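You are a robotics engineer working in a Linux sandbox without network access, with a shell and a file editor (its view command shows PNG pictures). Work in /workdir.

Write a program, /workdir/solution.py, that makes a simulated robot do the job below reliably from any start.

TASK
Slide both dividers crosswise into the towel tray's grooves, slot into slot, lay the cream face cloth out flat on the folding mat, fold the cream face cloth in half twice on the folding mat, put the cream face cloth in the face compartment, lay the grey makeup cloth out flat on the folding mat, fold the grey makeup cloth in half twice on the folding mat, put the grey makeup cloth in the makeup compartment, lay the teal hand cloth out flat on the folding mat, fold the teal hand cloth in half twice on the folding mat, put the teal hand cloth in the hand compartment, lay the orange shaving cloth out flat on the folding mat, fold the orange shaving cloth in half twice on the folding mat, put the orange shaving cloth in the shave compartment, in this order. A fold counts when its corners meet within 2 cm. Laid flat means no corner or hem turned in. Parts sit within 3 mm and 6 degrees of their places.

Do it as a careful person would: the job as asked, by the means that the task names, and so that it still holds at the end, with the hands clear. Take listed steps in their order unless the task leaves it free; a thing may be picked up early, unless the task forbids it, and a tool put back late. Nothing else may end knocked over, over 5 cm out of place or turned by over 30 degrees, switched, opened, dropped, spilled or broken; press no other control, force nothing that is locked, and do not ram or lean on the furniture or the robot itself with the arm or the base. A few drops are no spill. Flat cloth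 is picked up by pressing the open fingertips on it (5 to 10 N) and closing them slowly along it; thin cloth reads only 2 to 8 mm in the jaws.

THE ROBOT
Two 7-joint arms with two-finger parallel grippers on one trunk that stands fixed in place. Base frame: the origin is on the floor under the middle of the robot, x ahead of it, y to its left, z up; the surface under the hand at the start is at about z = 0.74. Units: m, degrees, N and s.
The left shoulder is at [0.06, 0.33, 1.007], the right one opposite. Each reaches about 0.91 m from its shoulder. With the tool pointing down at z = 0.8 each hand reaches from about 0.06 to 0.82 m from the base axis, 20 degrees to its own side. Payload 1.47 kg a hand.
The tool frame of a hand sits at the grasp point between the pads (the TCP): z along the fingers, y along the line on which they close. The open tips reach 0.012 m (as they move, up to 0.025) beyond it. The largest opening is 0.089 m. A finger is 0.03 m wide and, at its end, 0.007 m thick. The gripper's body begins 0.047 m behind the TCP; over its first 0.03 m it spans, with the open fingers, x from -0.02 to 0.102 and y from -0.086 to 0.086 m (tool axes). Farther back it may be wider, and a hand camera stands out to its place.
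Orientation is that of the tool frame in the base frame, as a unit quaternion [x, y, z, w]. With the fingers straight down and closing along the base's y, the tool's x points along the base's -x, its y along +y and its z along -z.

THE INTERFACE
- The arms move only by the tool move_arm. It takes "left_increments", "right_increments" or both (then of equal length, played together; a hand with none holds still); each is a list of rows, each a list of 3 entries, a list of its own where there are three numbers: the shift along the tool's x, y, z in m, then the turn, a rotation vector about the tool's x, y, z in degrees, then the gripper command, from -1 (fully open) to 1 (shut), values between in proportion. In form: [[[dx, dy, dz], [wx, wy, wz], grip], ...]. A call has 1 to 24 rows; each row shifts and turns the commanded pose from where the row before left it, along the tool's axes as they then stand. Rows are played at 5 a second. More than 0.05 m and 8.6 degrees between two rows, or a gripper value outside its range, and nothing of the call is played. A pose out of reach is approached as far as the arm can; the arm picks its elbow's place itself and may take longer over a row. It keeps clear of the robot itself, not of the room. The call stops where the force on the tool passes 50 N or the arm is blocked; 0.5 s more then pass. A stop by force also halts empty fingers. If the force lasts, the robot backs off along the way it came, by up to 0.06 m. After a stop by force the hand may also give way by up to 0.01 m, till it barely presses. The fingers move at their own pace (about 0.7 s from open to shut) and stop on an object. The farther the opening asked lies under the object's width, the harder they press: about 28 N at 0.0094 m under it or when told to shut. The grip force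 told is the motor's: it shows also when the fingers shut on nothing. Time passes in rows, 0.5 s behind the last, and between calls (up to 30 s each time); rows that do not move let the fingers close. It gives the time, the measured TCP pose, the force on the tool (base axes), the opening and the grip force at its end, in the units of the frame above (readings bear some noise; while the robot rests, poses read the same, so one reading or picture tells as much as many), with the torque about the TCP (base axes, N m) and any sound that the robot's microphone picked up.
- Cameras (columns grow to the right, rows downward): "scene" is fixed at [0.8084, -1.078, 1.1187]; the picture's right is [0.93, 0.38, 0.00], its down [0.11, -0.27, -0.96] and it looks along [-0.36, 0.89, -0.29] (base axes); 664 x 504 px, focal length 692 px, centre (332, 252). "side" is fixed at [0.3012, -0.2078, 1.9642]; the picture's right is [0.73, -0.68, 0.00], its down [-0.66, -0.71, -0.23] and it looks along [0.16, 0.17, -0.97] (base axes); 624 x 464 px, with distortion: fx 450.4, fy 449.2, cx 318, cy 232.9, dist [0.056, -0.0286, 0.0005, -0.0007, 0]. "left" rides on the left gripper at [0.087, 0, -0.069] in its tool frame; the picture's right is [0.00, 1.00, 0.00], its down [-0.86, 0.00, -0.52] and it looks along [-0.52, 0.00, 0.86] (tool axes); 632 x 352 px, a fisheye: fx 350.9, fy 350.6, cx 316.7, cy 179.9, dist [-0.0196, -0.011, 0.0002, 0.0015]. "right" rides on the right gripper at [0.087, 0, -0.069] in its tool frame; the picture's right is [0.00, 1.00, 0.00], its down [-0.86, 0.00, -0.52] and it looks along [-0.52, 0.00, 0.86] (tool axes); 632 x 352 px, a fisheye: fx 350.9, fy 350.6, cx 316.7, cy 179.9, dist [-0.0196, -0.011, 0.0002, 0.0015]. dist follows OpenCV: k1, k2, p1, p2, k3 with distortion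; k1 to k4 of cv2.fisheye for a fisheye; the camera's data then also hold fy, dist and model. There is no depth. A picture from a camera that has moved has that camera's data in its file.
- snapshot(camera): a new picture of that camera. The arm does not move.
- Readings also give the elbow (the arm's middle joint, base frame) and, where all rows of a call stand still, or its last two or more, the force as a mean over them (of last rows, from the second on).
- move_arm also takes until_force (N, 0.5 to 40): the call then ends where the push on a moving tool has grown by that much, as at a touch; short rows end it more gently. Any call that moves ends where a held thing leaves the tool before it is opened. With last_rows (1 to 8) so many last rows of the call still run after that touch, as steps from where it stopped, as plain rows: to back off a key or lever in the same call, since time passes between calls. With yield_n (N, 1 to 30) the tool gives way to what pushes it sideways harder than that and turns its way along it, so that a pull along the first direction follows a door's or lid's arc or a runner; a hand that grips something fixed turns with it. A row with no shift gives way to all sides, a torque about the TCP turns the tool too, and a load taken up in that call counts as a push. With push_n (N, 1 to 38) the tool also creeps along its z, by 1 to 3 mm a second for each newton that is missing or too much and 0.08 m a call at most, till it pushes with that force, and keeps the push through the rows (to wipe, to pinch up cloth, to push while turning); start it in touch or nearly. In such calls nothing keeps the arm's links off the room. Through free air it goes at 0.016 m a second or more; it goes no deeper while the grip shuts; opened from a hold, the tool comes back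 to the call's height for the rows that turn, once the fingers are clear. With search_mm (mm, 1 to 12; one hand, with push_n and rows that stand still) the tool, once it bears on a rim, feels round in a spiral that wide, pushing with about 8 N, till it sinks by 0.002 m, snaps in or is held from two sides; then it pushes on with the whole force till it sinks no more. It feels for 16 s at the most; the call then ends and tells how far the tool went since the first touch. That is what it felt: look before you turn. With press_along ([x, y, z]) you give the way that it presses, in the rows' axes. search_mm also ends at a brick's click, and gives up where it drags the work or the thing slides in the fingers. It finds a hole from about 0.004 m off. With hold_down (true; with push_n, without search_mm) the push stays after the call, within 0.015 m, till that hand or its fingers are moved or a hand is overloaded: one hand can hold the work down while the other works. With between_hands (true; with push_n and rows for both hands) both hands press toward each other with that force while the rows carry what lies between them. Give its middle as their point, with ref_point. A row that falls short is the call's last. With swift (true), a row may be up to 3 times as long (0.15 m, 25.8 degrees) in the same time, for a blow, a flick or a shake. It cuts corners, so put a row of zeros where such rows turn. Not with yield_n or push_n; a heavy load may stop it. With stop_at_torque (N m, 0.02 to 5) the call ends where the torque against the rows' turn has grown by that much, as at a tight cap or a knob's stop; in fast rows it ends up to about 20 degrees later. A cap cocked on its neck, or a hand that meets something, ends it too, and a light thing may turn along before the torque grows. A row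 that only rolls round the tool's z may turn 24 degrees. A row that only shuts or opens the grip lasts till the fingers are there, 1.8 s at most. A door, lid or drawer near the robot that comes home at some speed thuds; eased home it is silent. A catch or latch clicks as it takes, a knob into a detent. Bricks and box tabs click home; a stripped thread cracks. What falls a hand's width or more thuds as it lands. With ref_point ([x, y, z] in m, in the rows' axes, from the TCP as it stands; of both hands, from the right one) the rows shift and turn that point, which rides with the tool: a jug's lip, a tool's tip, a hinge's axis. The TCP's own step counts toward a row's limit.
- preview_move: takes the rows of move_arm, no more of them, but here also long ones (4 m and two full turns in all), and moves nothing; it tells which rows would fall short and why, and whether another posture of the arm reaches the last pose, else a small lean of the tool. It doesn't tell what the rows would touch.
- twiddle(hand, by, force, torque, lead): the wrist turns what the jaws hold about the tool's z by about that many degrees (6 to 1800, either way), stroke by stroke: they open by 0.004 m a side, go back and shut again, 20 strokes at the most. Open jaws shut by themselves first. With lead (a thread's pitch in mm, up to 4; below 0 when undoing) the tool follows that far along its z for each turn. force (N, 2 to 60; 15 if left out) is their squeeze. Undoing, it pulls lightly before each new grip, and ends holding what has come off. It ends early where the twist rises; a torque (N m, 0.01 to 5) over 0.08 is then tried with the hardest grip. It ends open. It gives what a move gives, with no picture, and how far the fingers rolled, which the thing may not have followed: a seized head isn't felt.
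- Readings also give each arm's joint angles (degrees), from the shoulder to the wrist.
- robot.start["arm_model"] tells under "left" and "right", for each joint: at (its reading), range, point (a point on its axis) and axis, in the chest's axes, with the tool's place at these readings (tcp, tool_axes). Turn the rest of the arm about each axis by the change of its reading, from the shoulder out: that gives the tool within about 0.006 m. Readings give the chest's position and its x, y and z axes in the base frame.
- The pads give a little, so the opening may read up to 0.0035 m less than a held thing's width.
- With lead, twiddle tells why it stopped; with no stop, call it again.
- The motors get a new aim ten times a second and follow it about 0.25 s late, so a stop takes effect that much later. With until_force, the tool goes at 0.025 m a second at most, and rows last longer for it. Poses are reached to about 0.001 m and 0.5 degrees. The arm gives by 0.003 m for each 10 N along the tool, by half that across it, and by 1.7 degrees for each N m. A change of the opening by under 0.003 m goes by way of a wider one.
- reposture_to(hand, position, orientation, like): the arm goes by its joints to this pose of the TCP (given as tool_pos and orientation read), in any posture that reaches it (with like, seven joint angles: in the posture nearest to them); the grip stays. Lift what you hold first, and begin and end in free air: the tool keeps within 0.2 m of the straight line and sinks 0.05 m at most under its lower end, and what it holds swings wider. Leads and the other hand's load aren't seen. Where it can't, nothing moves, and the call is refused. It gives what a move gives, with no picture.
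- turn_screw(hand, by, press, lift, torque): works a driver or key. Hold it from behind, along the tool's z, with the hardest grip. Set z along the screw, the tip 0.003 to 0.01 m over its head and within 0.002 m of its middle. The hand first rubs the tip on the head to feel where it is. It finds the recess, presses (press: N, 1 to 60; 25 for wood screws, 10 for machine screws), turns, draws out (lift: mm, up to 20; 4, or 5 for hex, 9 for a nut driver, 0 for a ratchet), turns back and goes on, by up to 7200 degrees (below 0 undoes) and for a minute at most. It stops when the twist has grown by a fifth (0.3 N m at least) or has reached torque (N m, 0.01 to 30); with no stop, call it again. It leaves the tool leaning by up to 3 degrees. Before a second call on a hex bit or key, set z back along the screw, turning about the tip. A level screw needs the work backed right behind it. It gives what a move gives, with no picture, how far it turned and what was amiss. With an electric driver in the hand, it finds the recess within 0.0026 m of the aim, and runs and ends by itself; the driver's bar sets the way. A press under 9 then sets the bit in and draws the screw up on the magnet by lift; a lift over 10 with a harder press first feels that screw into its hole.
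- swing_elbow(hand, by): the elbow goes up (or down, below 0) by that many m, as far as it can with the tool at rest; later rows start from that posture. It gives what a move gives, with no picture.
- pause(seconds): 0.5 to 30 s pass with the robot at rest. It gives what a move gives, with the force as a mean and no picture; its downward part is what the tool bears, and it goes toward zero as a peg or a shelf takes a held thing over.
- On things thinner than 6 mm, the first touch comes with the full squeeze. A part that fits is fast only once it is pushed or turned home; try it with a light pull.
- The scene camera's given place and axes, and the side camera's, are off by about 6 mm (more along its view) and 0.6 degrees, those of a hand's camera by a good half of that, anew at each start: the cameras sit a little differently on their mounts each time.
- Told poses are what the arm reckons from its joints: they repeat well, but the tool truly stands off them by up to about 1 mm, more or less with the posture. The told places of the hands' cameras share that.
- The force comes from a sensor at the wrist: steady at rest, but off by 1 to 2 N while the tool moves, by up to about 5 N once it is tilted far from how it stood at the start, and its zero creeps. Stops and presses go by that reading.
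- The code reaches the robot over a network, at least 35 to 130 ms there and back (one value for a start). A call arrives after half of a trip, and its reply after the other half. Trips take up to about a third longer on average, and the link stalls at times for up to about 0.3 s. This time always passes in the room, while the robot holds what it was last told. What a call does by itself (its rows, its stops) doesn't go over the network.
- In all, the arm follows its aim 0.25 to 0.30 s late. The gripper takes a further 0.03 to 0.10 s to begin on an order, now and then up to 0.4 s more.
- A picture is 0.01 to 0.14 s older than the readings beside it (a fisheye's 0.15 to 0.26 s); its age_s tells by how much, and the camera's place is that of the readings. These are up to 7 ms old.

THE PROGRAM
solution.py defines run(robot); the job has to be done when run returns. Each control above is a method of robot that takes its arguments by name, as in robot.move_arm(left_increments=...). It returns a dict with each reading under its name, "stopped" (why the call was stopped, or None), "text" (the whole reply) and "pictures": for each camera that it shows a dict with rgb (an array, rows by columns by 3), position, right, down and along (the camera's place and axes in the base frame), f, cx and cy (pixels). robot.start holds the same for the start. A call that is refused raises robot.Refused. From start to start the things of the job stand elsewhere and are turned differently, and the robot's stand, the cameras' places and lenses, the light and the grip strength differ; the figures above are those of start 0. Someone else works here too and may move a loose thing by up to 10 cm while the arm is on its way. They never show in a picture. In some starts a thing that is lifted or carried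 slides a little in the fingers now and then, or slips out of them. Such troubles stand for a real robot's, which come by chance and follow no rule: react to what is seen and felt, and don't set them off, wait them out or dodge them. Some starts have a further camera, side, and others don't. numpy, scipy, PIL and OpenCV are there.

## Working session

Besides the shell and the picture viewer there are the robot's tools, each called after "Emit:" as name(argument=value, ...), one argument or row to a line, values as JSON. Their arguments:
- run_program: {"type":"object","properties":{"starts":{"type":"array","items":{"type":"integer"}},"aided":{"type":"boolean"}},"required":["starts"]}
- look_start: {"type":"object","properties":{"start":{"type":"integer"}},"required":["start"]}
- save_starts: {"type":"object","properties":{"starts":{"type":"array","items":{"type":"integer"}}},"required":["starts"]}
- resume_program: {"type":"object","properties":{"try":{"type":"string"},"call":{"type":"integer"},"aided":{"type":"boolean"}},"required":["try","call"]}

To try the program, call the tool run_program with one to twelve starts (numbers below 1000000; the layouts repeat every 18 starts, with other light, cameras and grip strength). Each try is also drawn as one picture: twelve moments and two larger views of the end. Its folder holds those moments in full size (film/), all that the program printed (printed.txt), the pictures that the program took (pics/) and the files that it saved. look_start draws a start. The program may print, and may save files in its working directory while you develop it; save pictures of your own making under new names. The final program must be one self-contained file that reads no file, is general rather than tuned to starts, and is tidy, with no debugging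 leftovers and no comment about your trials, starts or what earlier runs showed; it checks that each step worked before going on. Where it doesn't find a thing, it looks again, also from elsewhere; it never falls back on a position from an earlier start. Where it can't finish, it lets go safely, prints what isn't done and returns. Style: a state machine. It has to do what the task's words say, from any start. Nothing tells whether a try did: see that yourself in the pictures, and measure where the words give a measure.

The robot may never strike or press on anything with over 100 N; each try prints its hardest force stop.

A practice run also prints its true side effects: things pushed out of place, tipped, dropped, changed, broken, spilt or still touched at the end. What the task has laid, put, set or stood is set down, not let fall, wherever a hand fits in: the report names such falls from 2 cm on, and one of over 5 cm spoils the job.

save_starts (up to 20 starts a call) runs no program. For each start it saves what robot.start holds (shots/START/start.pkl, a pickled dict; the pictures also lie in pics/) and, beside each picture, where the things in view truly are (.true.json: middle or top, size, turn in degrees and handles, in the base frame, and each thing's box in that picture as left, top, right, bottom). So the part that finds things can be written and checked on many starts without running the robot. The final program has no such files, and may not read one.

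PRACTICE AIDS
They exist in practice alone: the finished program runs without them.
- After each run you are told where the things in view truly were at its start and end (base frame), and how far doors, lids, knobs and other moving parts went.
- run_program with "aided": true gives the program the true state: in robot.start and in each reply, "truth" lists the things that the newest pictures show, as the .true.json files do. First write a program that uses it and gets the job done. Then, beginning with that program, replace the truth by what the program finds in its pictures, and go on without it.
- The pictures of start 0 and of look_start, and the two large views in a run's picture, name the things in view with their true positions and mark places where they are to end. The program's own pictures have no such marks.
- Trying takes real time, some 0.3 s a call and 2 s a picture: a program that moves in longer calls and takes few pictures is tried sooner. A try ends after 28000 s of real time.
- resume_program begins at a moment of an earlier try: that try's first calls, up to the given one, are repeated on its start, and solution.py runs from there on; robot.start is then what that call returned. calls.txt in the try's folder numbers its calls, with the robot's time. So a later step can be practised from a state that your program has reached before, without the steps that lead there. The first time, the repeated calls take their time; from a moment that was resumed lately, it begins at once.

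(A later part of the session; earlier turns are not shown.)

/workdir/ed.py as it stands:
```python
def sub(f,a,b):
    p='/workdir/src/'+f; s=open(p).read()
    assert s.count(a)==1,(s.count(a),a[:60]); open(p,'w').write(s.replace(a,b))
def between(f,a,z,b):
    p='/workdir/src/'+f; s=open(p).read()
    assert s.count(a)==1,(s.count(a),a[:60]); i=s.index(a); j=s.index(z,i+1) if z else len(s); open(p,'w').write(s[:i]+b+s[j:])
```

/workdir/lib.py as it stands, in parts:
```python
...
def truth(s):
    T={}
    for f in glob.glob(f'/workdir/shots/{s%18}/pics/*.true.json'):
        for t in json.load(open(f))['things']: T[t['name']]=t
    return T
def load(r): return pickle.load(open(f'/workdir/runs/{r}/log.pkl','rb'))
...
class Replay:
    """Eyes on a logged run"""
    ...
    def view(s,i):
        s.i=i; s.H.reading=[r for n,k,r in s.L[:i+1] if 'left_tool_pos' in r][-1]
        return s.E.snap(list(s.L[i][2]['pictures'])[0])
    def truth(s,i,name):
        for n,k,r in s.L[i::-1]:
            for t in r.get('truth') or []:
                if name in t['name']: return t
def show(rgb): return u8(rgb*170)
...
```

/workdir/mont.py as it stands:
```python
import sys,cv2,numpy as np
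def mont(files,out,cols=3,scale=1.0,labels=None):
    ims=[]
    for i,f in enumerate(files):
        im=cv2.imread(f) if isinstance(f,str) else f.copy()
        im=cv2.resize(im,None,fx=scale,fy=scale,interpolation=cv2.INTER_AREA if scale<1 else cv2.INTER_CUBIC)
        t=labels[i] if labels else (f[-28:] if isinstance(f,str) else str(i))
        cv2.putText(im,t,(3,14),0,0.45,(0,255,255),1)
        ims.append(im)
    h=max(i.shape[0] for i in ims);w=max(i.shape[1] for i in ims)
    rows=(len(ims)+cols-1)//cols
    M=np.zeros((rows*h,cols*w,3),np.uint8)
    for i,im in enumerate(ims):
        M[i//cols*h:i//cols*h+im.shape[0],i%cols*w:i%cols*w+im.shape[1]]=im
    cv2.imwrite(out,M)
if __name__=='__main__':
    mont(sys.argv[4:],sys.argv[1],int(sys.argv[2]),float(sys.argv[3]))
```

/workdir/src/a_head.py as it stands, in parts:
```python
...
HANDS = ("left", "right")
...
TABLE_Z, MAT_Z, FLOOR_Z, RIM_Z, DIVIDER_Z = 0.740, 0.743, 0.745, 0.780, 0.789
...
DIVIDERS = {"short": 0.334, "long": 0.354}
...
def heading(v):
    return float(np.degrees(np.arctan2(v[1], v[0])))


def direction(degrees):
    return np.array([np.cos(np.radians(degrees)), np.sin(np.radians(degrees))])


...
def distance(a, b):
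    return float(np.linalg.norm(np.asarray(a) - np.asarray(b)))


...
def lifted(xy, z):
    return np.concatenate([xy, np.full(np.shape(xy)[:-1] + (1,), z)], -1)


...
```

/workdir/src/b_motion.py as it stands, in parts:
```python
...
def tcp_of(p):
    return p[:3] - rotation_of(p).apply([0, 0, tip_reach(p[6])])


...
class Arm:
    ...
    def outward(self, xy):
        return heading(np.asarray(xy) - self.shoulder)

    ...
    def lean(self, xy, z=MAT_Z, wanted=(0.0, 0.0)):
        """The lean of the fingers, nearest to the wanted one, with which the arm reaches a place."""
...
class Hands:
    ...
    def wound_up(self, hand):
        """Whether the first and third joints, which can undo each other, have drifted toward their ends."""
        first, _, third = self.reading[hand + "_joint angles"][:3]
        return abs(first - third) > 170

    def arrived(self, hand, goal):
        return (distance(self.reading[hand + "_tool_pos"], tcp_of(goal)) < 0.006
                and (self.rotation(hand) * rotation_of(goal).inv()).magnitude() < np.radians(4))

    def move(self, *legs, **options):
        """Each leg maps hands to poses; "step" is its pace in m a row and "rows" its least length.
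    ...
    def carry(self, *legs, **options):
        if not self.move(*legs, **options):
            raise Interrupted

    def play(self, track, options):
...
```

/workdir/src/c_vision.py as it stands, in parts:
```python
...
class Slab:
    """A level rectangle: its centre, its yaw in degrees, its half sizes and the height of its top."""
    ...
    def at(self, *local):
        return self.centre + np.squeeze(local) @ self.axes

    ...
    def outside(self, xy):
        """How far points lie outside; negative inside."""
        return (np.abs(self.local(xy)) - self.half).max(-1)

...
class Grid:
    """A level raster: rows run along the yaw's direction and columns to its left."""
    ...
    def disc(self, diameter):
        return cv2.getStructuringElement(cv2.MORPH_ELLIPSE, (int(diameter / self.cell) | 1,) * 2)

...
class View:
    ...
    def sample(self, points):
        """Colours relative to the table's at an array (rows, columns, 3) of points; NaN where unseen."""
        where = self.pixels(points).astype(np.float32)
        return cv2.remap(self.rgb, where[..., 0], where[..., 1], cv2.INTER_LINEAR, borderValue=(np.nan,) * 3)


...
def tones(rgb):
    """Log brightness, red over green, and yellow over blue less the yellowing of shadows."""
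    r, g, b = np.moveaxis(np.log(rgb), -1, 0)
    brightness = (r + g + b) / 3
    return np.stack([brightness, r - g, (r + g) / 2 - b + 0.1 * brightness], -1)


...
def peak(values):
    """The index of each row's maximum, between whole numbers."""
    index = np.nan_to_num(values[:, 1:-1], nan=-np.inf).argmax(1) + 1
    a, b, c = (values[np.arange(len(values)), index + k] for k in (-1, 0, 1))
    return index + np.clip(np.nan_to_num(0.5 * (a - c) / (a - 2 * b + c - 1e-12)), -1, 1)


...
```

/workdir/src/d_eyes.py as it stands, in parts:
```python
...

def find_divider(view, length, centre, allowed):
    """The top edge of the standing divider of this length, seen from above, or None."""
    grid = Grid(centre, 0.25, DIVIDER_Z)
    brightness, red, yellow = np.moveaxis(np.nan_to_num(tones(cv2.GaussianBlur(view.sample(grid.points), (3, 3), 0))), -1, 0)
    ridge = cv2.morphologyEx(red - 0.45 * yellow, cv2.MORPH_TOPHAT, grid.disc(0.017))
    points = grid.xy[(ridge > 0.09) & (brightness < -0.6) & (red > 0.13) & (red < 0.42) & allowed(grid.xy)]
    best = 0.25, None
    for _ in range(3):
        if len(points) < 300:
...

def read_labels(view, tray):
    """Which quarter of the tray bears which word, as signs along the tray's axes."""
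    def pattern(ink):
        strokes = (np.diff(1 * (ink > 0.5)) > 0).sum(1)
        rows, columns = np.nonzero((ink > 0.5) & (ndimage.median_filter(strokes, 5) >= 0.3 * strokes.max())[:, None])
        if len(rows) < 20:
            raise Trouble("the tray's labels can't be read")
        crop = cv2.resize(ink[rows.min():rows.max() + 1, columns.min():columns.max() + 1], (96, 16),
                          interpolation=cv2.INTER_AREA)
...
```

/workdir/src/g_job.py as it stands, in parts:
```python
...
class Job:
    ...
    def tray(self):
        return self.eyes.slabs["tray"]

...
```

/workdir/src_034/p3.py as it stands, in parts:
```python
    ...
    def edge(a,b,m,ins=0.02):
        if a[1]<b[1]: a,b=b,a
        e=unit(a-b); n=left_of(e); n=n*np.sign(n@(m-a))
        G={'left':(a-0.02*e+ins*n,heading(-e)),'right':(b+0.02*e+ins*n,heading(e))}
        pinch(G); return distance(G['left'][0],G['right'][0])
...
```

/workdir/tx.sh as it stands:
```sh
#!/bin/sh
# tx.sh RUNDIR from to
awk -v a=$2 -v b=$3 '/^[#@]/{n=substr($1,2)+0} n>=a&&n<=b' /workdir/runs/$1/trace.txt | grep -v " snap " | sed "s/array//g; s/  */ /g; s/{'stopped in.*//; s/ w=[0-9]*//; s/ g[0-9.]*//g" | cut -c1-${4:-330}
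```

```bash
cd /workdir && cat > t18.py <<'E'
from lib import *
import sys,os
for d in sorted(glob.glob('runs/0[23]*/log.pkl')):
    run=d.split('/')[1]
    if int(run[:3])<20: continue
    try: L=load(run)
    except Exception as e: continue
    last={}; low={}
    out=[]
    for i,(n,k,r) in enumerate(L[:420]):
        for nm in last:
            for h in HANDS:
                if h+'_tool_pos' in r:
                    p=np.array(r[h+'_tool_pos'])
                    if (p[2]<.83 or r[h+'_grip_width']<.02) and distance(p[:2],last[nm][1][:2])<.25: low[nm]=i
        for t in r.get('truth') or []:
            c=np.array(t.get('centre') or t.get('top')); nm=t['name']
            if 'compartment' in nm and 'face' not in nm: continue
            if nm in last and distance(c[:2],last[nm][1][:2])>.015 and (low.get(nm,-9)<last[nm][0]-1 or 'cloth' not in nm and 'divider' not in nm): out.append((nm[:14],last[nm][0],i,((c-last[nm][1])*1e3).round().tolist()))
            last[nm]=i,c
    if out: print(run,out)
E
time python t18.py; cat runs/036_start3135/printed.txt | head; ls runs/036_start3135
```

```text
024_start3110 [('short wall', 119, 119, [0.0, -42.0, 0.0]), ('short wall', 119, 120, [0.0, 42.0, 0.0]), ('short wall', 120, 120, [0.0, -42.0, 0.0]), ('short wall', 120, 121, [0.0, 42.0, 0.0]), ('short wall', 123, 123, [0.0, -42.0, 0.0]), ('short divider', 123, 123, [0.0, -42.0, 0.0]), ('short wall', 123, 124, [0.0, 42.0, 0.0]), ('short wall', 124, 124, [0.0, -42.0, 0.0]), ('short divider', 123, 124, [0.0, 42.0, 0.0]), ('short divider', 124, 124, [0.0, -42.0, 0.0]), ('short wall', 124, 125, [0.0, 42.0, 0.0]), ('short wall', 125, 125, [0.0, -42.0, 0.0]), ('short divider', 124, 125, [0.0, 42.0, 0.0]), ('short divider', 125, 125, [0.0, -42.0, 0.0]), ('short wall', 125, 126, [0.0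, 42.0, 0.0]), ('short wall', 126, 126, [0.0, -42.0, 0.0]), ('short divider', 125, 126, [0.0, 42.0, 0.0]), ('short wall', 126, 127, [0.0, 42.0, 0.0]), ('short wall', 127, 127, [0.0, -42.0, 0.0]), ('short wall', 127, 128, [0.0, 42.0, 0.0]), ('short wall', 128, 128, [0.0, -42.0, 0.0]), ('short divider', 128, 128, [0.0, -42.0, 0.0]), ('short wall', 128, 129, [0.0, 42.0, 0.0]), ('short wall', 129, 129, [0.0, -42.0, 0.0]), ('short divider', 128, 129, [0.0, 42.0, 0.0]), ('short divider', 129, 129, [0.0, -42.0, 0.0]), ('short wall', 129, 130, [0.0, 42.0, 0.0]), ('short wall', 130, 130, [0.0, -42.0, 0.0]), ('short divider', 129, 130, [0.0, 42.0, 0.0]), ('short divider', 130, 130, [0.0, -42.0, 0.0]), ('short wall', 130, 131, [0.0, 42.0, 0.0]), ('short wall', 131, 131, [0.0, -42.0, 0.0]), ('short wall', 131, 132, [0.0, 42.0, 0.0]), ('short wall', 132, 132, [0.0, -42.0, 0.0]), ('short wall', 132, 133, [0.0, 42.0, 0.0]), ('short wall', 133, 133, [0.0, -42.0, 0.0]), ('short divider', 130, 133, [0.0, 42.0, 0.0]), ('short divider', 133, 133, [0.0, -42.0, 0.0]), ('short wall', 133, 134, [0.0, 42.0, 0.0]), ('short wall', 134, 134, [0.0, -42.0, 0.0]), ('short divider', 133, 134, [0.0, 42.0, 0.0]), ('short divider', 134, 134, [0.0, -42.0, 0.0]), ('short wall', 134, 135, [0.0, 42.0, 0.0]), ('short wall', 135, 135, [0.0, -42.0, 0.0]), ('short divider', 134, 135, [0.0, 42.0, 0.0]), ('short divider', 135, 135, [0.0, -42.0, 0.0]), ('short wall', 135, 136, [0.0, 42.0, 0.0]), ('short wall', 136, 136, [0.0, -42.0, 0.0]), ('short wall', 136, 137, [0.0, 42.0, 0.0]), ('short wall', 137, 137, [0.0, -42.0, 0.0]), ('short wall', 137, 138, [0.0, 42.0, 0.0]), ('short wall', 138, 138, [0.0, -42.0, 0.0]), ('short divider', 135, 138, [0.0, 42.0, 0.0]), ('short divider', 138, 138, [0.0, -42.0, 0.0]), ('short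 wall', 138, 139, [0.0, 42.0, 0.0]), ('short wall', 139, 139, [0.0, -42.0, 0.0]), ('short divider', 138, 139, [0.0, 42.0, 0.0]), ('short divider', 139, 139, [0.0, -42.0, 0.0]), ('short wall', 139, 140, [0.0, 42.0, 0.0]), ('short wall', 140, 140, [0.0, -42.0, 0.0]), ('short divider', 139, 140, [0.0, 42.0, 0.0]), ('short divider', 140, 140, [0.0, -42.0, 0.0]), ('short wall', 140, 141, [0.0, 42.0, 0.0]), ('short wall', 141, 141, [0.0, -42.0, 0.0]), ('short wall', 141, 142, [0.0, 42.0, 0.0]), ('short wall', 142, 142, [0.0, -42.0, 0.0]), ('short wall', 142, 143, [0.0, 42.0, 0.0]), ('short wall', 143, 143, [0.0, -42.0, 0.0]), ('short divider', 140, 143, [0.0, 42.0, 0.0]), ('short divider', 143, 143, [0.0, -42.0, 0.0]), ('short wall', 143, 144, [0.0, 42.0, 0.0]), ('short wall', 144, 144, [0.0, -42.0, 0.0]), ('short divider', 143, 144, [0.0, 42.0, 0.0]), ('short divider', 144, 144, [0.0, -42.0, 0.0]), ('short wall', 144, 145, [0.0, 42.0, 0.0]), ('short wall', 145, 145, [0.0, -42.0, 0.0]), ('short divider', 144, 145, [0.0, 42.0, 0.0]), ('short divider', 145, 145, [0.0, -42.0, 0.0]), ('short wall', 145, 146, [0.0, 42.0, 0.0]), ('short wall', 146, 146, [0.0, -42.0, 0.0]), ('short wall', 146, 147, [0.0, 42.0, 0.0]), ('short wall', 147, 147, [0.0, -42.0, 0.0]), ('short wall', 147, 148, [0.0, 42.0, 0.0]), ('short wall', 148, 148, [0.0, -42.0, 0.0]), ('short wall', 148, 149, [0.0, 42.0, 0.0]), ('short wall', 149, 149, [0.0, -42.0, 0.0]), ('short wall', 149, 150, [0.0, 42.0, 0.0]), ('short wall', 150, 150, [0.0, -42.0, 0.0]), ('short divider', 145, 150, [0.0, 42.0, 0.0]), ('short divider', 150, 150, [0.0, -42.0, 0.0]), ('short wall', 150, 151, [0.0, 42.0, 0.0]), ('short wall', 151, 151, [0.0, -42.0, 0.0]), ('short divider', 150, 151, [0.0, 42.0, 0.0]), ('short divider', 151, 151, [0.0,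 -42.0, 0.0]), ('short wall', 151, 152, [0.0, 42.0, 0.0]), ('short wall', 152, 152, [0.0, -42.0, 0.0]), ('short divider', 151, 152, [0.0, 42.0, 0.0]), ('short divider', 152, 152, [0.0, -42.0, 0.0]), ('short wall', 152, 153, [0.0, 42.0, 0.0]), ('short wall', 153, 153, [0.0, -42.0, 0.0]), ('short wall', 153, 154, [0.0, 42.0, 0.0]), ('short wall', 154, 154, [0.0, -42.0, 0.0]), ('short wall', 154, 155, [0.0, 42.0, 0.0]), ('short wall', 155, 155, [0.0, -42.0, 0.0]), ('short divider', 152, 155, [0.0, 42.0, 0.0]), ('short divider', 155, 155, [0.0, -42.0, 0.0]), ('short wall', 155, 156, [0.0, 42.0, 0.0]), ('short wall', 156, 156, [0.0, -42.0, 0.0]), ('short divider', 155, 156, [0.0, 42.0, 0.0]), ('short divider', 156, 156, [0.0, -42.0, 0.0]), ('short wall', 156, 157, [0.0, 42.0, 0.0]), ('short wall', 157, 157, [0.0, -42.0, 0.0]), ('short divider', 156, 157, [0.0, 42.0, 0.0]), ('short divider', 157, 157, [0.0, -42.0, 0.0]), ('short wall', 157, 158, [0.0, 42.0, 0.0]), ('short wall', 158, 158, [0.0, -42.0, 0.0]), ('short wall', 158, 159, [0.0, 42.0, 0.0]), ('short wall', 159, 159, [0.0, -42.0, 0.0]), ('short wall', 159, 160, [0.0, 42.0, 0.0]), ('short wall', 160, 160, [0.0, -42.0, 0.0]), ('short divider', 157, 160, [0.0, 42.0, 0.0]), ('short divider', 160, 160, [0.0, -42.0, 0.0]), ('short wall', 160, 161, [0.0, 42.0, 0.0]), ('short wall', 161, 161, [0.0, -42.0, 0.0]), ('short divider', 160, 161, [0.0, 42.0, 0.0]), ('short divider', 161, 161, [0.0, -42.0, 0.0]), ('short wall', 161, 162, [0.0, 42.0, 0.0]), ('short wall', 162, 162, [0.0, -42.0, 0.0]), ('short divider', 161, 162, [0.0, 42.0, 0.0]), ('short divider', 162, 162, [0.0, -42.0, 0.0]), ('short wall', 162, 163, [0.0, 42.0, 0.0]), ('short wall', 163, 163, [0.0, -42.0, 0.0]), ('short wall', 163, 164, [0.0, 42.0, 0.0]), ('short wall',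 164, 164, [0.0, -42.0, 0.0]), ('short wall', 164, 165, [0.0, 42.0, 0.0]), ('short wall', 165, 165, [0.0, -42.0, 0.0]), ('short wall', 165, 166, [0.0, 42.0, 0.0]), ('short wall', 166, 166, [0.0, -42.0, 0.0]), ('short wall', 166, 167, [0.0, 42.0, 0.0]), ('short wall', 167, 167, [0.0, -42.0, 0.0]), ('short divider', 162, 167, [0.0, 42.0, 0.0]), ('short divider', 167, 167, [0.0, -42.0, 0.0]), ('short wall', 167, 168, [0.0, 42.0, 0.0]), ('short wall', 168, 168, [0.0, -42.0, 0.0]), ('short divider', 167, 168, [0.0, 42.0, 0.0]), ('short divider', 168, 168, [0.0, -42.0, 0.0]), ('short wall', 168, 169, [0.0, 42.0, 0.0]), ('short wall', 169, 169, [0.0, -42.0, 0.0]), ('short divider', 168, 169, [0.0, 42.0, 0.0]), ('short divider', 169, 169, [0.0, -42.0, 0.0]), ('short wall', 169, 170, [0.0, 42.0, 0.0]), ('short wall', 170, 170, [0.0, -42.0, 0.0]), ('short divider', 169, 170, [0.0, 42.0, 0.0]), ('short wall', 170, 171, [0.0, 42.0, 0.0]), ('short wall', 171, 171, [0.0, -42.0, 0.0]), ('short wall', 171, 172, [0.0, 42.0, 0.0]), ('short wall', 172, 172, [0.0, -42.0, 0.0]), ('short divider', 172, 172, [0.0, -42.0, 0.0]), ('short wall', 172, 173, [0.0, 42.0, 0.0]), ('short wall', 173, 173, [0.0, -42.0, 0.0]), ('short divider', 172, 173, [0.0, 42.0, 0.0]), ('short divider', 173, 173, [0.0, -42.0, 0.0]), ('short wall', 173, 174, [0.0, 42.0, 0.0]), ('short wall', 174, 174, [0.0, -42.0, 0.0]), ('short divider', 173, 174, [0.0, 42.0, 0.0]), ('short divider', 174, 174, [0.0, -42.0, 0.0]), ('short wall', 174, 175, [0.0, 42.0, 0.0]), ('short wall', 175, 175, [0.0, -42.0, 0.0]), ('short wall', 175, 176, [0.0, 42.0, 0.0]), ('short wall', 176, 176, [0.0, -42.0, 0.0]), ('short wall', 176, 177, [0.0, 42.0, 0.0]), ('short wall', 177, 177, [0.0, -42.0, 0.0]), ('short divider', 174, 177, [0.0, 42.0, 0.0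]), ('short divider', 177, 177, [0.0, -42.0, 0.0]), ('short wall', 177, 178, [0.0, 42.0, 0.0]), ('short wall', 178, 178, [0.0, -42.0, 0.0]), ('short divider', 177, 178, [0.0, 42.0, 0.0]), ('short divider', 178, 178, [0.0, -42.0, 0.0]), ('short wall', 178, 179, [0.0, 42.0, 0.0]), ('short wall', 179, 179, [0.0, -42.0, 0.0]), ('short divider', 178, 179, [0.0, 42.0, 0.0]), ('short divider', 179, 179, [0.0, -42.0, 0.0]), ('short wall', 179, 180, [0.0, 42.0, 0.0]), ('short wall', 180, 180, [0.0, -42.0, 0.0]), ('short wall', 180, 181, [0.0, 42.0, 0.0]), ('short wall', 181, 181, [0.0, -42.0, 0.0]), ('short wall', 181, 182, [0.0, 42.0, 0.0]), ('short wall', 182, 182, [0.0, -42.0, 0.0]), ('short wall', 182, 183, [0.0, 42.0, 0.0]), ('short wall', 183, 183, [0.0, -42.0, 0.0]), ('short wall', 183, 184, [0.0, 42.0, 0.0]), ('short wall', 184, 184, [0.0, -42.0, 0.0]), ('short divider', 179, 184, [0.0, 42.0, 0.0]), ('short divider', 184, 184, [0.0, -42.0, 0.0]), ('short wall', 184, 185, [0.0, 42.0, 0.0]), ('short wall', 185, 185, [0.0, -42.0, 0.0]), ('short divider', 184, 185, [0.0, 42.0, 0.0]), ('short divider', 185, 185, [0.0, -42.0, 0.0]), ('short wall', 185, 186, [0.0, 42.0, 0.0]), ('short wall', 186, 186, [0.0, -42.0, 0.0]), ('short divider', 185, 186, [0.0, 42.0, 0.0]), ('short divider', 186, 186, [0.0, -42.0, 0.0]), ('short wall', 186, 187, [0.0, 42.0, 0.0]), ('short wall', 187, 187, [0.0, -42.0, 0.0]), ('short divider', 186, 187, [0.0, 42.0, 0.0]), ('short divider', 187, 187, [0.0, -42.0, 0.0]), ('short wall', 187, 188, [0.0, 42.0, 0.0]), ('short wall', 188, 188, [0.0, -42.0, 0.0]), ('short divider', 187, 188, [0.0, 42.0, 0.0]), ('short wall', 188, 189, [0.0, 42.0, 0.0]), ('short wall', 189, 189, [0.0, -42.0, 0.0])]
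025_start3112 [('face compartme', 180, 181, [3.0, 21.0, 0.0]), ('bamboo towel t', 180, 181, [2.0, 20.0, 0.0])]
025_start3114 [('face compartme', 316, 317, [-3.0, 19.0, 0.0]), ('bamboo towel t', 316, 317, [-1.0, 21.0, 0.0])]
025_start3115 [('face compartme', 190, 191, [3.0, 20.0, 0.0]), ('bamboo towel t', 190, 191, [2.0, 19.0, 0.0])]
025_start3116 [('face compartme', 175, 176, [3.0, 16.0, 0.0]), ('bamboo towel t', 233, 234, [3.0, 15.0, 0.0])]
025_start3117 [('face compartme', 198, 199, [3.0, 23.0, 0.0]), ('bamboo towel t', 198, 199, [2.0, 21.0, 0.0])]
034_start3128 [('orange shaving', 279, 280, [-1.0, 15.0, -31.0])]
036_start3132 [('orange shaving', 320, 321, [-9.0, -297.0, -270.0])]
036_start3134 [('orange shaving', 390, 391, [-10.0, -301.0, -269.0])]
036_start3135 [('orange shaving', 326, 327, [-4.0, -260.0, -227.0])]
Not done: orange - dev end
wall 2037 began 23:07:09
calls.txt
data.pkl
eyes.pkl
film
film.png
log.pkl
pics
printed.txt
solution.py
trace.txt
real	0m6.960s
user	0m3.733s
sys	0m1.810s
```

```bash
cd /workdir && ./tx.sh 024_start3109 30 48 200; echo; ./tx.sh 024_start3109 116 132 200; echo; ./tx.sh 024_start3108 64 80 200
```

```text
#30 move t=50.8 r=20 until_force=12 R[0.4809,-0.3464,0.8147] F[-0.7,0.6,0.3] w0.0051 
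 . level [-0.7 0.6 0.3] [-0.08 0.04 -0.11] | [ 1.5 -7.5 20.5] yaw-90.0 tilt5 trayyaw-90.0
#31 move t=51.9 r=5 until_force=8 R[0.4814,-0.3464,0.8121] F[-0.9,0.2,1.0] w0.0051 stopped in row 3 (right hand): the force on the tool changed by as much as was asked; the 
 . down 0.0195 [-0.9 0.2 1. ] | [ 2.5 -7.5 17.5] yaw-90.0 tilt6 trayyaw-90.0
@31 t=52 short INSERT_DIVIDER -> REGRIP_DIVIDER [ 2.5 -7.5 17.5] yaw-90.0 tilt6 trayyaw-90.0
#32 move t=53.3 r=4 R[0.4806,-0.3462,0.8698] F[0.4,0.1,-0.5] w0.0051 
#33 move t=55.9 l=10 swift=True L[0.4339,0.4714,1.0421] F[-0.1,-0.1,0.2] w0.0888 
#34 move t=59.2 r=11 R[0.3234,0.0365,0.8237] F[-0.3,-0.2,0.1] w0.0 stopped in row 11 (right hand): the held thing left the tool; the commanded pose is now th 
@34 t=59 short REGRIP_DIVIDER -> RECOVER [-134.5 317.5 18.5] yaw-90.0 tilt7 trayyaw-90.0
@34 t=59 short RECOVER -> TAKE_DIVIDER [-134.5 317.5 18.5] yaw-90.0 tilt7 trayyaw-90.0
#35 move t=62.0 l=11 r=11 swift=True L[0.4796,-0.0345,1.011] F[0.1,0.0,0.3] w0.0888 R[0.48,-0.314,1.0512] F[0.2,0.1,-0.1] w0.0888 
#38 move t=64.8 l=10 swift=True L[0.4322,0.4721,1.0418] F[-0.1,-0.2,0.0] w0.0888 
#39 move t=67.2 r=9 swift=True R[0.2459,0.0447,0.9396] F[-0.2,0.3,0.2] w0.0888 
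#41 move t=69.6 r=8 swift=True R[0.3448,0.0618,0.8382] F[0.1,0.4,0.3] w0.0189 
#42 move t=72.2 r=10 until_force=5 R[0.3453,0.0625,0.7933] F[0.0,0.2,0.0] w0.0189 
#43 move t=73.6 r=2 R[0.3451,0.0625,0.7931] F[-0.5,-0.8,2.6] w0.0048 
#44 move t=75.2 r=5 R[0.3449,0.0615,0.8693] F[0.0,0.1,-0.7] w0.0048 
@44 t=75 short TAKE_DIVIDER -> INSERT_DIVIDER [-135.5 316.5 74.5] yaw-90.0 tilt7 trayyaw-90.0
#45 move t=80.7 l=24 r=24 L[0.4365,0.4296,1.039] F[-0.6,0.5,0.1] w0.0888 R[0.4799,-0.342,0.8619] F[-0.3,0.0,-0.6] w0.0048 
#46 move t=84.2 l=11 r=11 L[0.4777,-0.0338,1.0098] F[-0.1,0.0,0.2] w0.0888 R[0.4798,-0.3415,0.8623] F[0.0,-0.3,-0.6] w0.0048 
#48 move t=87.8 r=14 until_force=5 R[0.4799,-0.3414,0.8295] F[-0.3,-0.1,-0.3] w0.0048 
 . dip True [-0.03 -0.04 0. ] | [ 0.5 88.5 42.5] yaw90.0 tilt12 trayyaw-90.0

#116 move t=243.2 r=5 R[0.4821,-0.3446,0.8692] F[0.6,-0.4,-0.7] w0.0048 
@116 t=243 short SEAT_DIVIDER -> REGRIP_DIVIDER [ 2.5 89.5 99.5] yaw90.0 tilt8 trayyaw-90.0
#117 move t=244.0 r=1 R[0.4824,-0.3451,0.8694] F[0.2,-0.1,-0.6] w0.0048 
#118 move t=247.3 l=10 swift=True L[0.434,0.4708,1.0421] F[-0.3,0.3,0.2] w0.0888 
#119 move t=249.8 r=11 R[0.3425,-0.0119,0.8695] F[-2.4,1.8,-0.2] w0.0 stopped in row 10 (right hand): the held thing left the tool; the commanded pose is now th 
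@119 t=250 short REGRIP_DIVIDER -> RECOVER [-56.5 239.5 24.5] yaw90.0 tilt9 trayyaw-90.0
@119 t=250 short RECOVER -> TAKE_DIVIDER [-56.5 239.5 24.5] yaw90.0 tilt9 trayyaw-90.0
#120 move t=252.4 l=10 r=10 swift=True L[0.4803,-0.0342,1.0112] F[-0.2,0.4,0.4] w0.0888 R[0.4812,-0.3205,1.052] F[0.1,-0.1,0.0] w0.0883 
#121 move t=253.2 r=1 R[0.4812,-0.3202,1.052] F[0.3,-0.2,0.3] w0.0883 
#122 repo t=255.0 hand=right R[0.4802,-0.3131,1.051] F[0.3,0.2,0.1] w0.0883 
#123 move t=255.8 r=1 R[0.4802,-0.3132,1.0513] F[0.0,-0.3,0.1] w0.0883 
#126 move t=258.6 l=10 swift=True L[0.4356,0.4719,1.0425] F[-0.2,0.3,0.6] w0.0888 
#127 move t=260.9 r=8 swift=True R[0.263,-0.0203,0.9415] F[0.5,-0.2,0.0] w0.0883 
#129 move t=263.6 l=10 r=10 swift=True L[0.4146,0.1187,1.1798] F[-0.2,0.3,0.6] w0.0888 R[0.4138,-0.4809,1.1799] F[0.3,0.0,-0.2] w0.0883 
@131 t=264 short TAKE_DIVIDER -> TAKE_DIVIDER [-56.5 239.5 24.5] yaw90.0 tilt9 trayyaw-90.0
#132 move t=266.4 l=8 r=8 swift=True L[0.48,-0.0346,1.012] F[-0.2,0.4,0.5] w0.0888 R[0.4811,-0.3139,1.0508] F[0.3,-0.1,0.1] w0.0883 

#64 move t=118.2 r=11 R[0.3253,0.0362,0.8235] F[0.0,0.3,-0.5] w0.0048 
#65 move t=120.6 r=9 until_force=8 R[0.3263,0.036,0.7904] F[0.8,-0.2,1.0] w0.0048 stopped in row 9 (right hand): the force on the tool changed by as much as was asked; the 
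#66 move t=122.7 r=6 R[0.3248,0.0362,0.7924] F[-0.1,0.1,0.3] w0.0048 
#67 move t=124.1 r=4 R[0.325,0.0358,0.8701] F[0.3,0.2,0.2] w0.0 
@67 t=124 long REGRIP_DIVIDER -> INSERT_DIVIDER [-148.5 381.5 -2.5] yaw0.0 tilt0 trayyaw-90.0
#68 move t=125.0 l=21 r=21 L[0.4323,0.472,1.0426] F[-0.9,0.3,0.9] w0.0888 R[0.3296,0.0223,0.8694] F[1.3,-2.1,-1.0] w0.0 stopped in row 2 (right hand): the held thing left the tool; the commanded pose 
@68 t=125 long INSERT_DIVIDER -> RECOVER [-148.5 381.5 -2.5] yaw0.0 tilt0 trayyaw-90.0
@68 t=125 long RECOVER -> TAKE_DIVIDER [-148.5 381.5 -2.5] yaw0.0 tilt0 trayyaw-90.0
#69 move t=127.6 l=10 r=10 swift=True L[0.48,-0.0427,1.0103] F[0.5,-0.3,0.2] w0.0888 R[0.4571,-0.3443,1.0489] F[0.2,0.0,0.2] w0.0888 
#72 move t=130.5 l=10 swift=True L[0.4343,0.4716,1.0426] F[0.2,-0.2,0.1] w0.0888 
#73 move t=132.7 r=8 swift=True R[0.2966,-0.0168,0.939] F[0.2,0.3,-0.1] w0.0888 
#75 move t=135.1 l=8 r=8 swift=True L[0.4142,0.4196,1.1804] F[0.0,-0.1,0.2] w0.0888 R[0.4142,-0.1816,1.1807] F[0.2,0.3,0.2] w0.0888 
@77 t=135 long TAKE_DIVIDER -> TAKE_DIVIDER [-148.5 381.5 -2.5] yaw0.0 tilt0 trayyaw-90.0
#78 move t=138.2 l=10 r=10 swift=True L[0.4877,-0.0403,1.0117] F[1.0,0.1,0.5] w0.0888 R[0.4638,-0.3445,1.0505] F[-0.1,0.3,0.1] w0.0888 
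```

```bash
cd /workdir && cat > t19.py <<'E'
from lib import *
ims=[]
for run,i,name in (('024_start3109',40,'short'),('024_start3109',128,'short'),('024_start3108',74,'long'),('024_start3109',52,'short'),('036_start3135',None,'short'),('036_start3132',None,'long')):
    R=Replay(run)
    if i is None: i=[j for j,(n,k,r) in enumerate(R.L[:80]) if n=='snapshot' and k['camera']=='right' and .92<R.L[j-1][2].get('right_tool_pos',[0,0,0])[2]<.95][name=='long']
    while R.L[i][0]!='snapshot' or R.L[i][1]['camera']!='right': i+=1
    v=R.view(i); t=R.truth(i,name+' divider'); g=Grid(t['centre'][:2],.25,DIVIDER_Z); rgb=cv2.GaussianBlur(v.sample(g.points),(3,3),0)
    b,r,y=np.moveaxis(np.nan_to_num(tones(rgb)),-1,0); ridge=cv2.morphologyEx(r-.45*y,cv2.MORPH_TOPHAT,g.disc(.017))
    m=(ridge>.09)&(b<-.6)&(r>.13)&(r<.42); a=show(rgb); c=a.copy(); c[m]=(0,0,255); ims+=[a[::-1,::-1],c[::-1,::-1]]
    print(run,i,t['centre'],t['tilt'],v.place)
cv2.imwrite('v/a.png',cv2.resize(np.vstack([np.hstack(ims[k:k+4]) for k in (0,4,8)]),None,fx=.7,fy=.7,interpolation=cv2.INTER_AREA))
E
python t19.py
```

```text
Traceback (most recent call last):
  File "/workdir/t19.py", line 7, in <module>
    v=R.view(i); t=R.truth(i,name+' divider'); g=Grid(t['centre'][:2],.25,DIVIDER_Z); rgb=cv2.GaussianBlur(v.sample(g.points),(3,3),0)
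                                                      ~^^^^^^^^^^
TypeError: 'NoneType' object is not subscriptable
```

View /workdir/v/a.png

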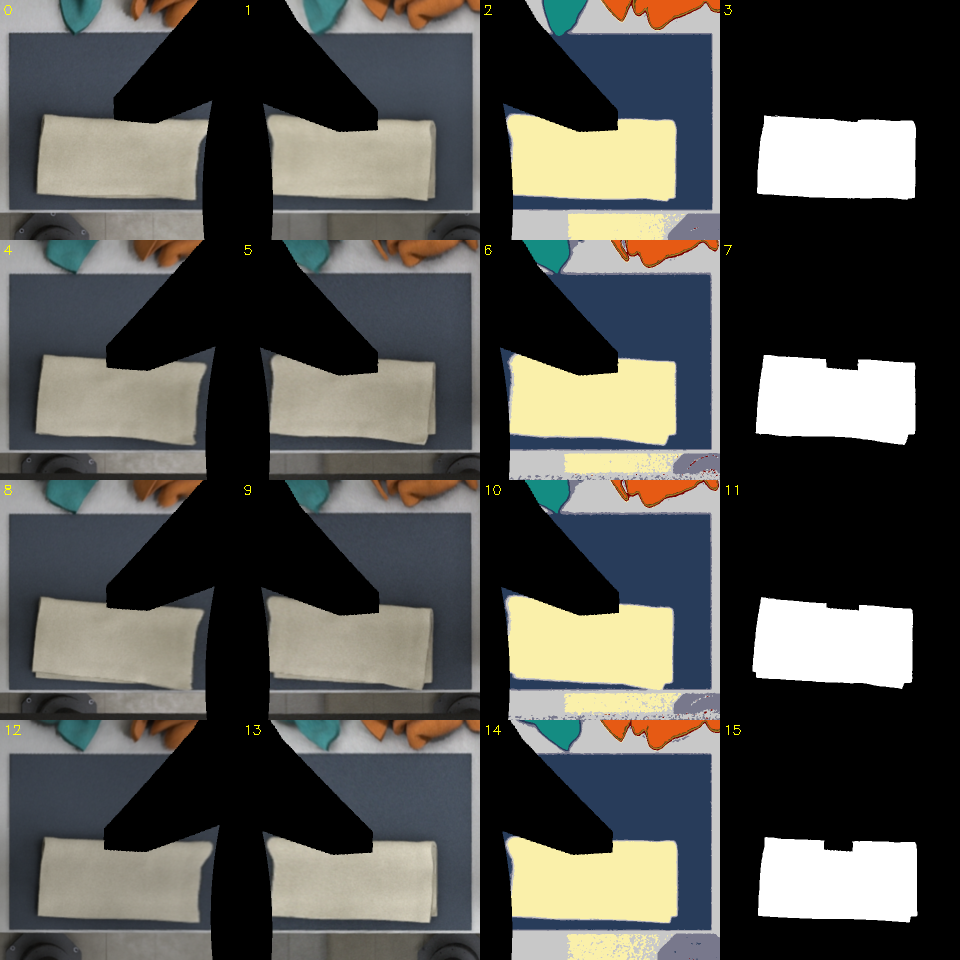

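```bash
cd /workdir && sed -i "s/name+' divider'/name/" t19.py && python t19.py && python -c "
from lib import *
print({t['name'] for n,k,r in load('036_start3135')[:40] for t in r.get('truth') or []})"
```

```text
024_start3109 40 [0.345, -0.023, 0.786] 7 [0.283 0.049 1.041]
024_start3109 128 [0.423, -0.101, 0.792] 9 [ 0.301 -0.016  1.043]
024_start3108 74 [0.339, 0.036, 0.765] 0 [0.297 0.025 1.045]
024_start3109 68 [0.48, -0.261, 0.79] 8 [ 0.503 -0.334  1.148]
036_start3135 25 [0.645, -0.42, 0.766] 0 [ 0.657 -0.418  1.046]
036_start3132 46 [0.735, -0.37, 0.766] 0 [ 0.706 -0.368  1.049]
{'bamboo towel tray', 'orange shaving cloth', 'shave compartment', 'teal hand cloth', 'cream face cloth', 'hand compartment', 'short tray divider', 'long tray divider', 'grey makeup cloth', 'folding mat', 'face compartment', 'makeup compartment'}
```

View /workdir/v/a.png

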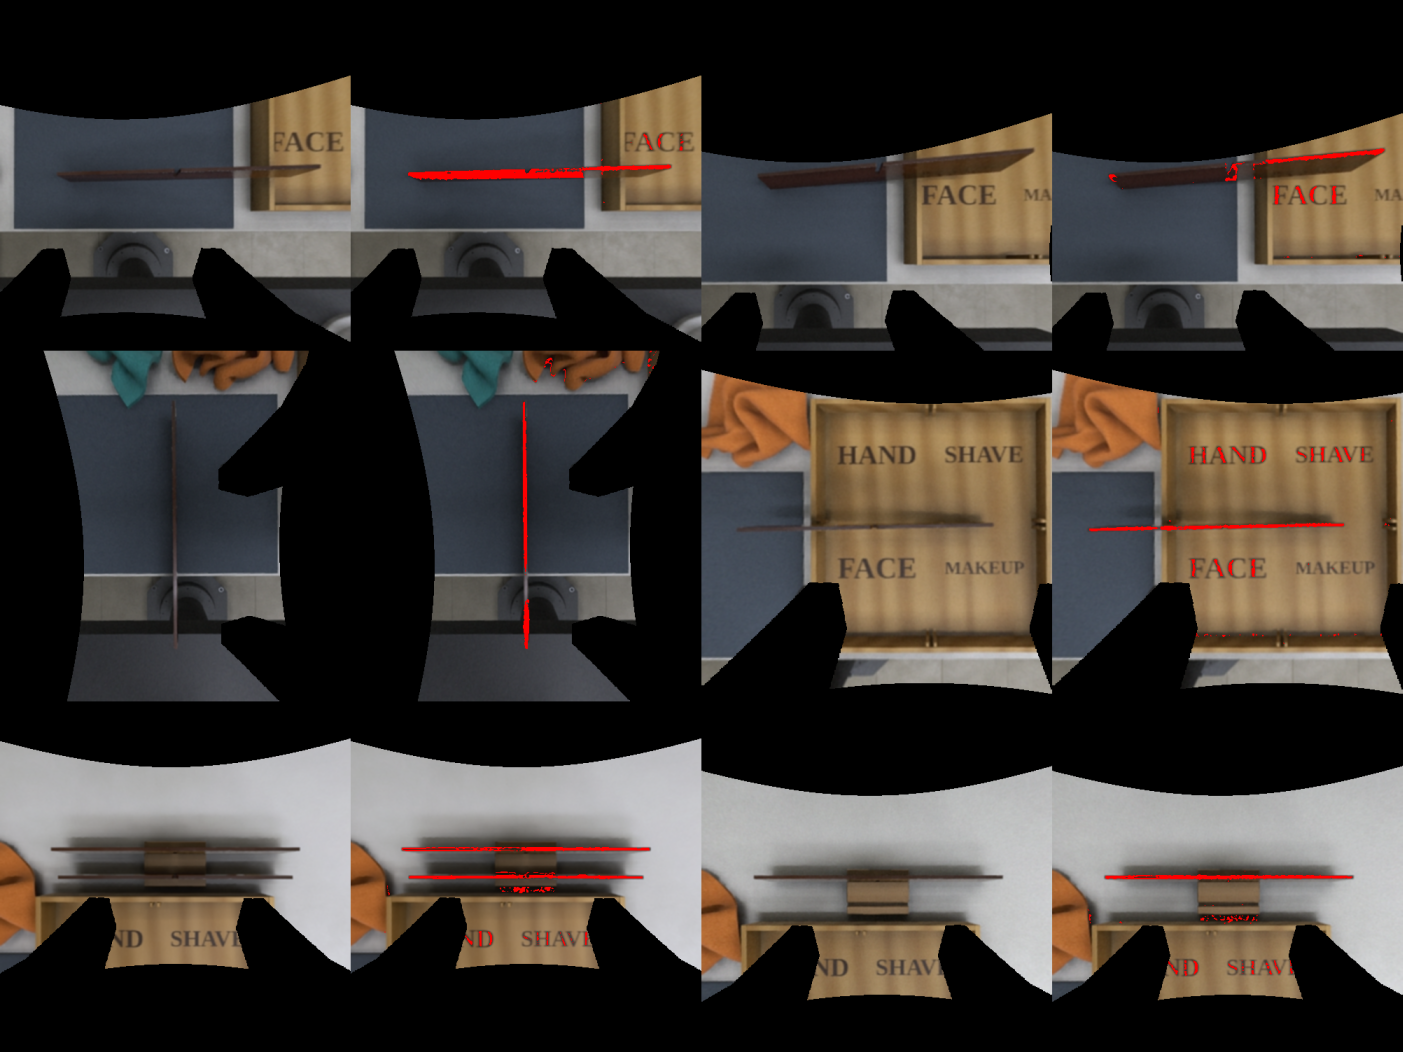

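```bash
cd /workdir && cp -r src src_036
cat > e1.py <<'E'
from ed import *
between('b_motion.py','        self.play({hand: track[hand][:25]','    def carry(','''        self.play({hand: track[hand][:25] for hand in used}, options)
        stop, short, done = self.reading["stopped"], self.fell_short(), 24
        if stop:
            if "left the tool" not in stop or any(self.at[hand][6] == 0 for hand in used):
                return False
            done = int(re.search(r"\\d+", stop)[0]) - 1
        elif short:
            done = int(re.search(r"\\d+", short)[0])
            if any(distance(self.reading[hand + "_tool_pos"], tcp_of(p)) > 0.012 for hand, p in rows[done - 1].items()):
                return False
        return not rows[done:] or self.move(*rows[done:], **options)

    def fell_short(self):
        return next((text for key, text in self.reading.items() if "out of reach" in key), None)

''')
between('b_motion.py','    def wound_up(','    def arrived(','''    def wound_up(self, hand):
        """Whether the first joint, which the third can undo, has drifted far from the way that the arm points."""
        arm = self.arms[hand]
        return abs(self.reading[hand + "_joint angles"][0] * arm.axes[0, 2] - arm.outward(self.at[hand][:2])) > 60

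''')
between('d_eyes.py','def find_divider(','def read_labels(','''def top_edges(view, centre):
    """The long straight streaks near a place that, seen from above, have the colour of a standing divider."""
    grid = Grid(centre, 0.25, DIVIDER_Z)
    brightness, red, yellow = np.moveaxis(np.nan_to_num(tones(cv2.GaussianBlur(view.sample(grid.points), (3, 3), 0))), -1, 0)
    ridge = cv2.morphologyEx(red - 0.45 * yellow, cv2.MORPH_TOPHAT, grid.disc(0.017))
    points, edges = grid.xy[(ridge > 0.09) & (brightness < -0.6) & (red > 0.13) & (red < 0.42)], []
    for _ in range(7):
        if len(points) < 300:
            break
        offsets = np.round((points[::3] - centre) @ direction(np.arange(0, 180, 0.5)) / 0.002).astype(int) + 200
        votes = ndimage.uniform_filter1d(np.array([np.bincount(o, minlength=401) for o in offsets.T], float), 3)
        angle, offset = np.unravel_index(votes.argmax(), votes.shape)
        across = np.abs((points - centre) @ direction(angle / 2) - (offset - 200) * 0.002)
        line, points = points[across < 0.005], points[across > 0.015]
        middle, along = line.mean(0), np.linalg.eigh(np.cov(line.T))[1][:, 1]
        way = np.sort((line - middle) @ along)
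        streak = max(np.split(way, np.flatnonzero(np.diff(way) > 0.025) + 1), key=np.ptp)
        if len(np.unique(streak // 0.002)) > 70:
            edges.append(Slab(middle + along * streak[[0, -1]].mean(), heading(along), (np.ptp(streak) / 2, 0), DIVIDER_Z))
    return edges


def whole_divider(view, edge, length):
    """The middle between the two ends of a top edge, if they lie this far apart; else None."""
    way, span = np.arange(-length / 2 - 0.08, length / 2 + 0.08, 0.0005), int(round(length / 0.0005))
    blue = view.sample(lifted(edge.centre + np.outer(way, edge.axes[0]), DIVIDER_Z)[None])[0, :, 2]
    step = np.nan_to_num(np.log(np.roll(blue, -5) / np.roll(blue, 5)))
    ends = np.minimum(-ndimage.minimum_filter1d(step, 9)[:-span], ndimage.maximum_filter1d(step, 9)[span:])
    first = 12 + ends[12:-12].argmax()
    if ends[first] < 0.2:
        return None
    slope = ndimage.gaussian_filter1d(blue, 1.5, order=1)
    found = peak(np.array([-slope[first - 12:first + 13], slope[first + span - 12:first + span + 13]])) - 12
    return edge.at(way[first] + length / 2 + 0.0005 * found.mean(), 0)


''')
E
python e1.py && cat > t20.py <<'E'
from lib import *
import re
old=open('src_036/d_eyes.py').read(); exec(old[old.index('def find_divider'):old.index('def read_labels')])
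n=0; D=[]
for d in sorted(glob.glob('runs/0[23]*/log.pkl')):
    run=d.split('/')[1]
    try: R=Replay(run); assert R.E.slabs
    except Exception: continue
    tr=open(f'runs/{run}/trace.txt').read()
    for call,name in re.findall(r'@(\d+) t=\d+ (\w+) TAKE_DIVIDER',tr):
        js=[j for j in range(int(call),int(call)-9,-1) if R.L[j][0]=='snapshot' and R.L[j][1]['camera']=='right' and .92<R.L[j-1][2].get('right_tool_pos',[0,0,0])[2]<.96]
        if not js: continue
        i=js[0]; v=R.view(i); t=R.truth(i,name+' tray'); c=v.place[:2]; tray=R.E.slabs['tray']
        if distance(t['centre'][:2],c)>.2: continue
        o=find_divider(v,DIVIDERS[name],c,lambda xy: tray.outside(xy)>.003)
        E=top_edges(v,c); W=[whole_divider(v,e,DIVIDERS[name]) for e in E]; W=[w for w in W if w is not None]; n+=1
        if o is None or len(W)!=1 or distance(W[0],o.centre)>.0006 or len(E)>1+(name=='short'): print(run,i,name,'tilt',t['tilt'],o and (o.centre-t['centre'][:2])*1e3,[(w-t['centre'][:2])*1e3 for w in W],[((e.centre-t['centre'][:2])*1e3).round().tolist()+[round(e.yaw),round(e.half[0]*2e3)] for e in E])
        else: D.append(np.r_[(W[0]-t['centre'][:2])*1e3,min(e.half[0] for e in E)*2e3])
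D=np.array(D); print(n,D.mean(0),D.std(0),D.min(0))
E
time python t20.py
```

```text
020_start3103 22 short tilt 0 [ 0.979 -0.22 ] [array([ 0.979, -0.221]), array([-21.274,  36.491])] [[1.0, 0.0, 90, 333], [41.0, -0.0, 90, 352], [-21.0, 19.0, 90, 296]]
020_start3104 22 short tilt 0 [ 0.852 -1.971] [array([40.661,  5.376]), array([ 0.852, -1.981]), array([-21.981,  35.293])] [[41.0, -2.0, 90, 353], [1.0, -2.0, 90, 333], [-22.0, 35.0, 90, 321]]
024_start3108 22 short tilt 0 [1.905 0.568] [array([1.905, 0.556]), array([-20.93 ,  38.634])] [[42.0, 1.0, 90, 352], [2.0, 1.0, 90, 332], [-21.0, 11.0, 91, 264]]
024_start3108 74 long tilt 0 None [] [[54.0, 2.0, -179, 247]]
024_start3108 83 long tilt 0 None [] [[1.0, 1.0, -179, 351]]
024_start3108 101 long tilt 0 None [] [[-4.0, 0.0, -179, 146]]
024_start3109 40 short tilt 7 [ 0.242 85.191] [array([ 2.372, 65.3  ])] [[5.0, -5.0, 92, 346]]
024_start3109 128 short tilt 9 None [] [[21.0, -79.0, 95, 172]]
024_start3109 137 short tilt 9 None [] []
024_start3111 22 short tilt 0 [-0.643 -1.108] [array([-0.643, -1.125]), array([-24.263,  36.622])] [[39.0, -0.0, 90, 352], [-1.0, -0.0, 90, 332], [-24.0, 2.0, 90, 258]]
028_start3119 22 short tilt 0 [1.511 0.631] [array([ 41.767, -11.753]), array([1.511, 0.606])] [[42.0, 1.0, 90, 354], [2.0, 1.0, 90, 334]]
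028_start3120 22 short tilt 0 [-2.059  1.453] [array([-2.059,  1.433]), array([-25.244,  43.993])] [[38.0, 2.0, 90, 352], [-2.0, 1.0, 90, 333], [-25.0, 39.0, 91, 237]]
028_start3122 22 short tilt 0 [ 0.5 -0.2] [array([40.174, -7.885]), array([ 0.5  , -0.198]), array([-22.453,  36.282])] [[40.0, -0.0, 90, 352], [0.0, -0.0, 90, 332], [-22.0, 16.0, 90, 280]]
028_start3123 22 short tilt 0 [ 1.706 -1.315] [array([ 1.706, -1.305])] [[2.0, -1.0, 90, 334], [42.0, -1.0, 90, 353], [-18.0, 33.0, 91, 217]]
034_start3124 22 short tilt 0 [-1.526 -0.086] [array([-1.526, -0.087]), array([-21.312,  49.231])] [[38.0, 0.0, 90, 353], [-2.0, 0.0, 90, 333], [-21.0, 8.0, 91, 225]]
034_start3125 22 short tilt 0 [-0.742 -0.178] [array([39.098, -9.237]), array([-0.742, -0.164]), array([-24.274,  43.37 ])] [[39.0, 0.0, 90, 352], [-1.0, 1.0, 90, 331], [-24.0, 9.0, 90, 267]]
034_start3127 22 short tilt 0 [ 0.479 -0.661] [array([ 0.479, -0.644])] [[40.0, -0.0, 90, 353], [0.0, 0.0, 90, 332], [-21.0, 6.0, 91, 234]]
034_start3128 22 short tilt 0 [-0.683 -0.887] [array([ 39.185, -13.87 ]), array([-0.683, -0.92 ]), array([-23.273,  37.469])] [[39.0, -1.0, 90, 353], [-1.0, -1.0, 90, 333], [-24.0, 8.0, 89, 267]]
035_start3131 22 short tilt 0 [0.773 1.07 ] [array([ 40.551, -11.614]), array([0.773, 1.036]), array([-23.131,  44.077])] [[41.0, 1.0, 90, 354], [1.0, 2.0, 90, 333], [-23.0, 34.0, 90, 252]]
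035_start3132 22 short tilt 0 [-0.223 -2.165] [array([-0.223, -2.174]), array([-23.866,  35.874])] [[39.0, -2.0, 90, 353], [-0.0, -2.0, 90, 333], [-24.0, 18.0, 90, 224]]
036_start3131 22 short tilt 0 [-0.116  0.876] [array([-0.116,  0.882]), array([-22.855,  42.744])] [[40.0, 2.0, 90, 353], [-0.0, 2.0, 90, 333], [-23.0, 7.0, 89, 263]]
036_start3132 22 short tilt 0 [-0.423 -2.513] [array([-0.423, -2.49 ]), array([-23.487,  36.133])] [[39.0, -2.0, 90, 353], [-0.0, -2.0, 90, 333], [-23.0, 17.0, 90, 225]]
90 [ -0.082  -0.392 345.004] [0.94  0.98  9.712] [ -1.992  -2.326 331.003]
real	0m18.604s
user	0m14.255s
sys	0m3.131s
```

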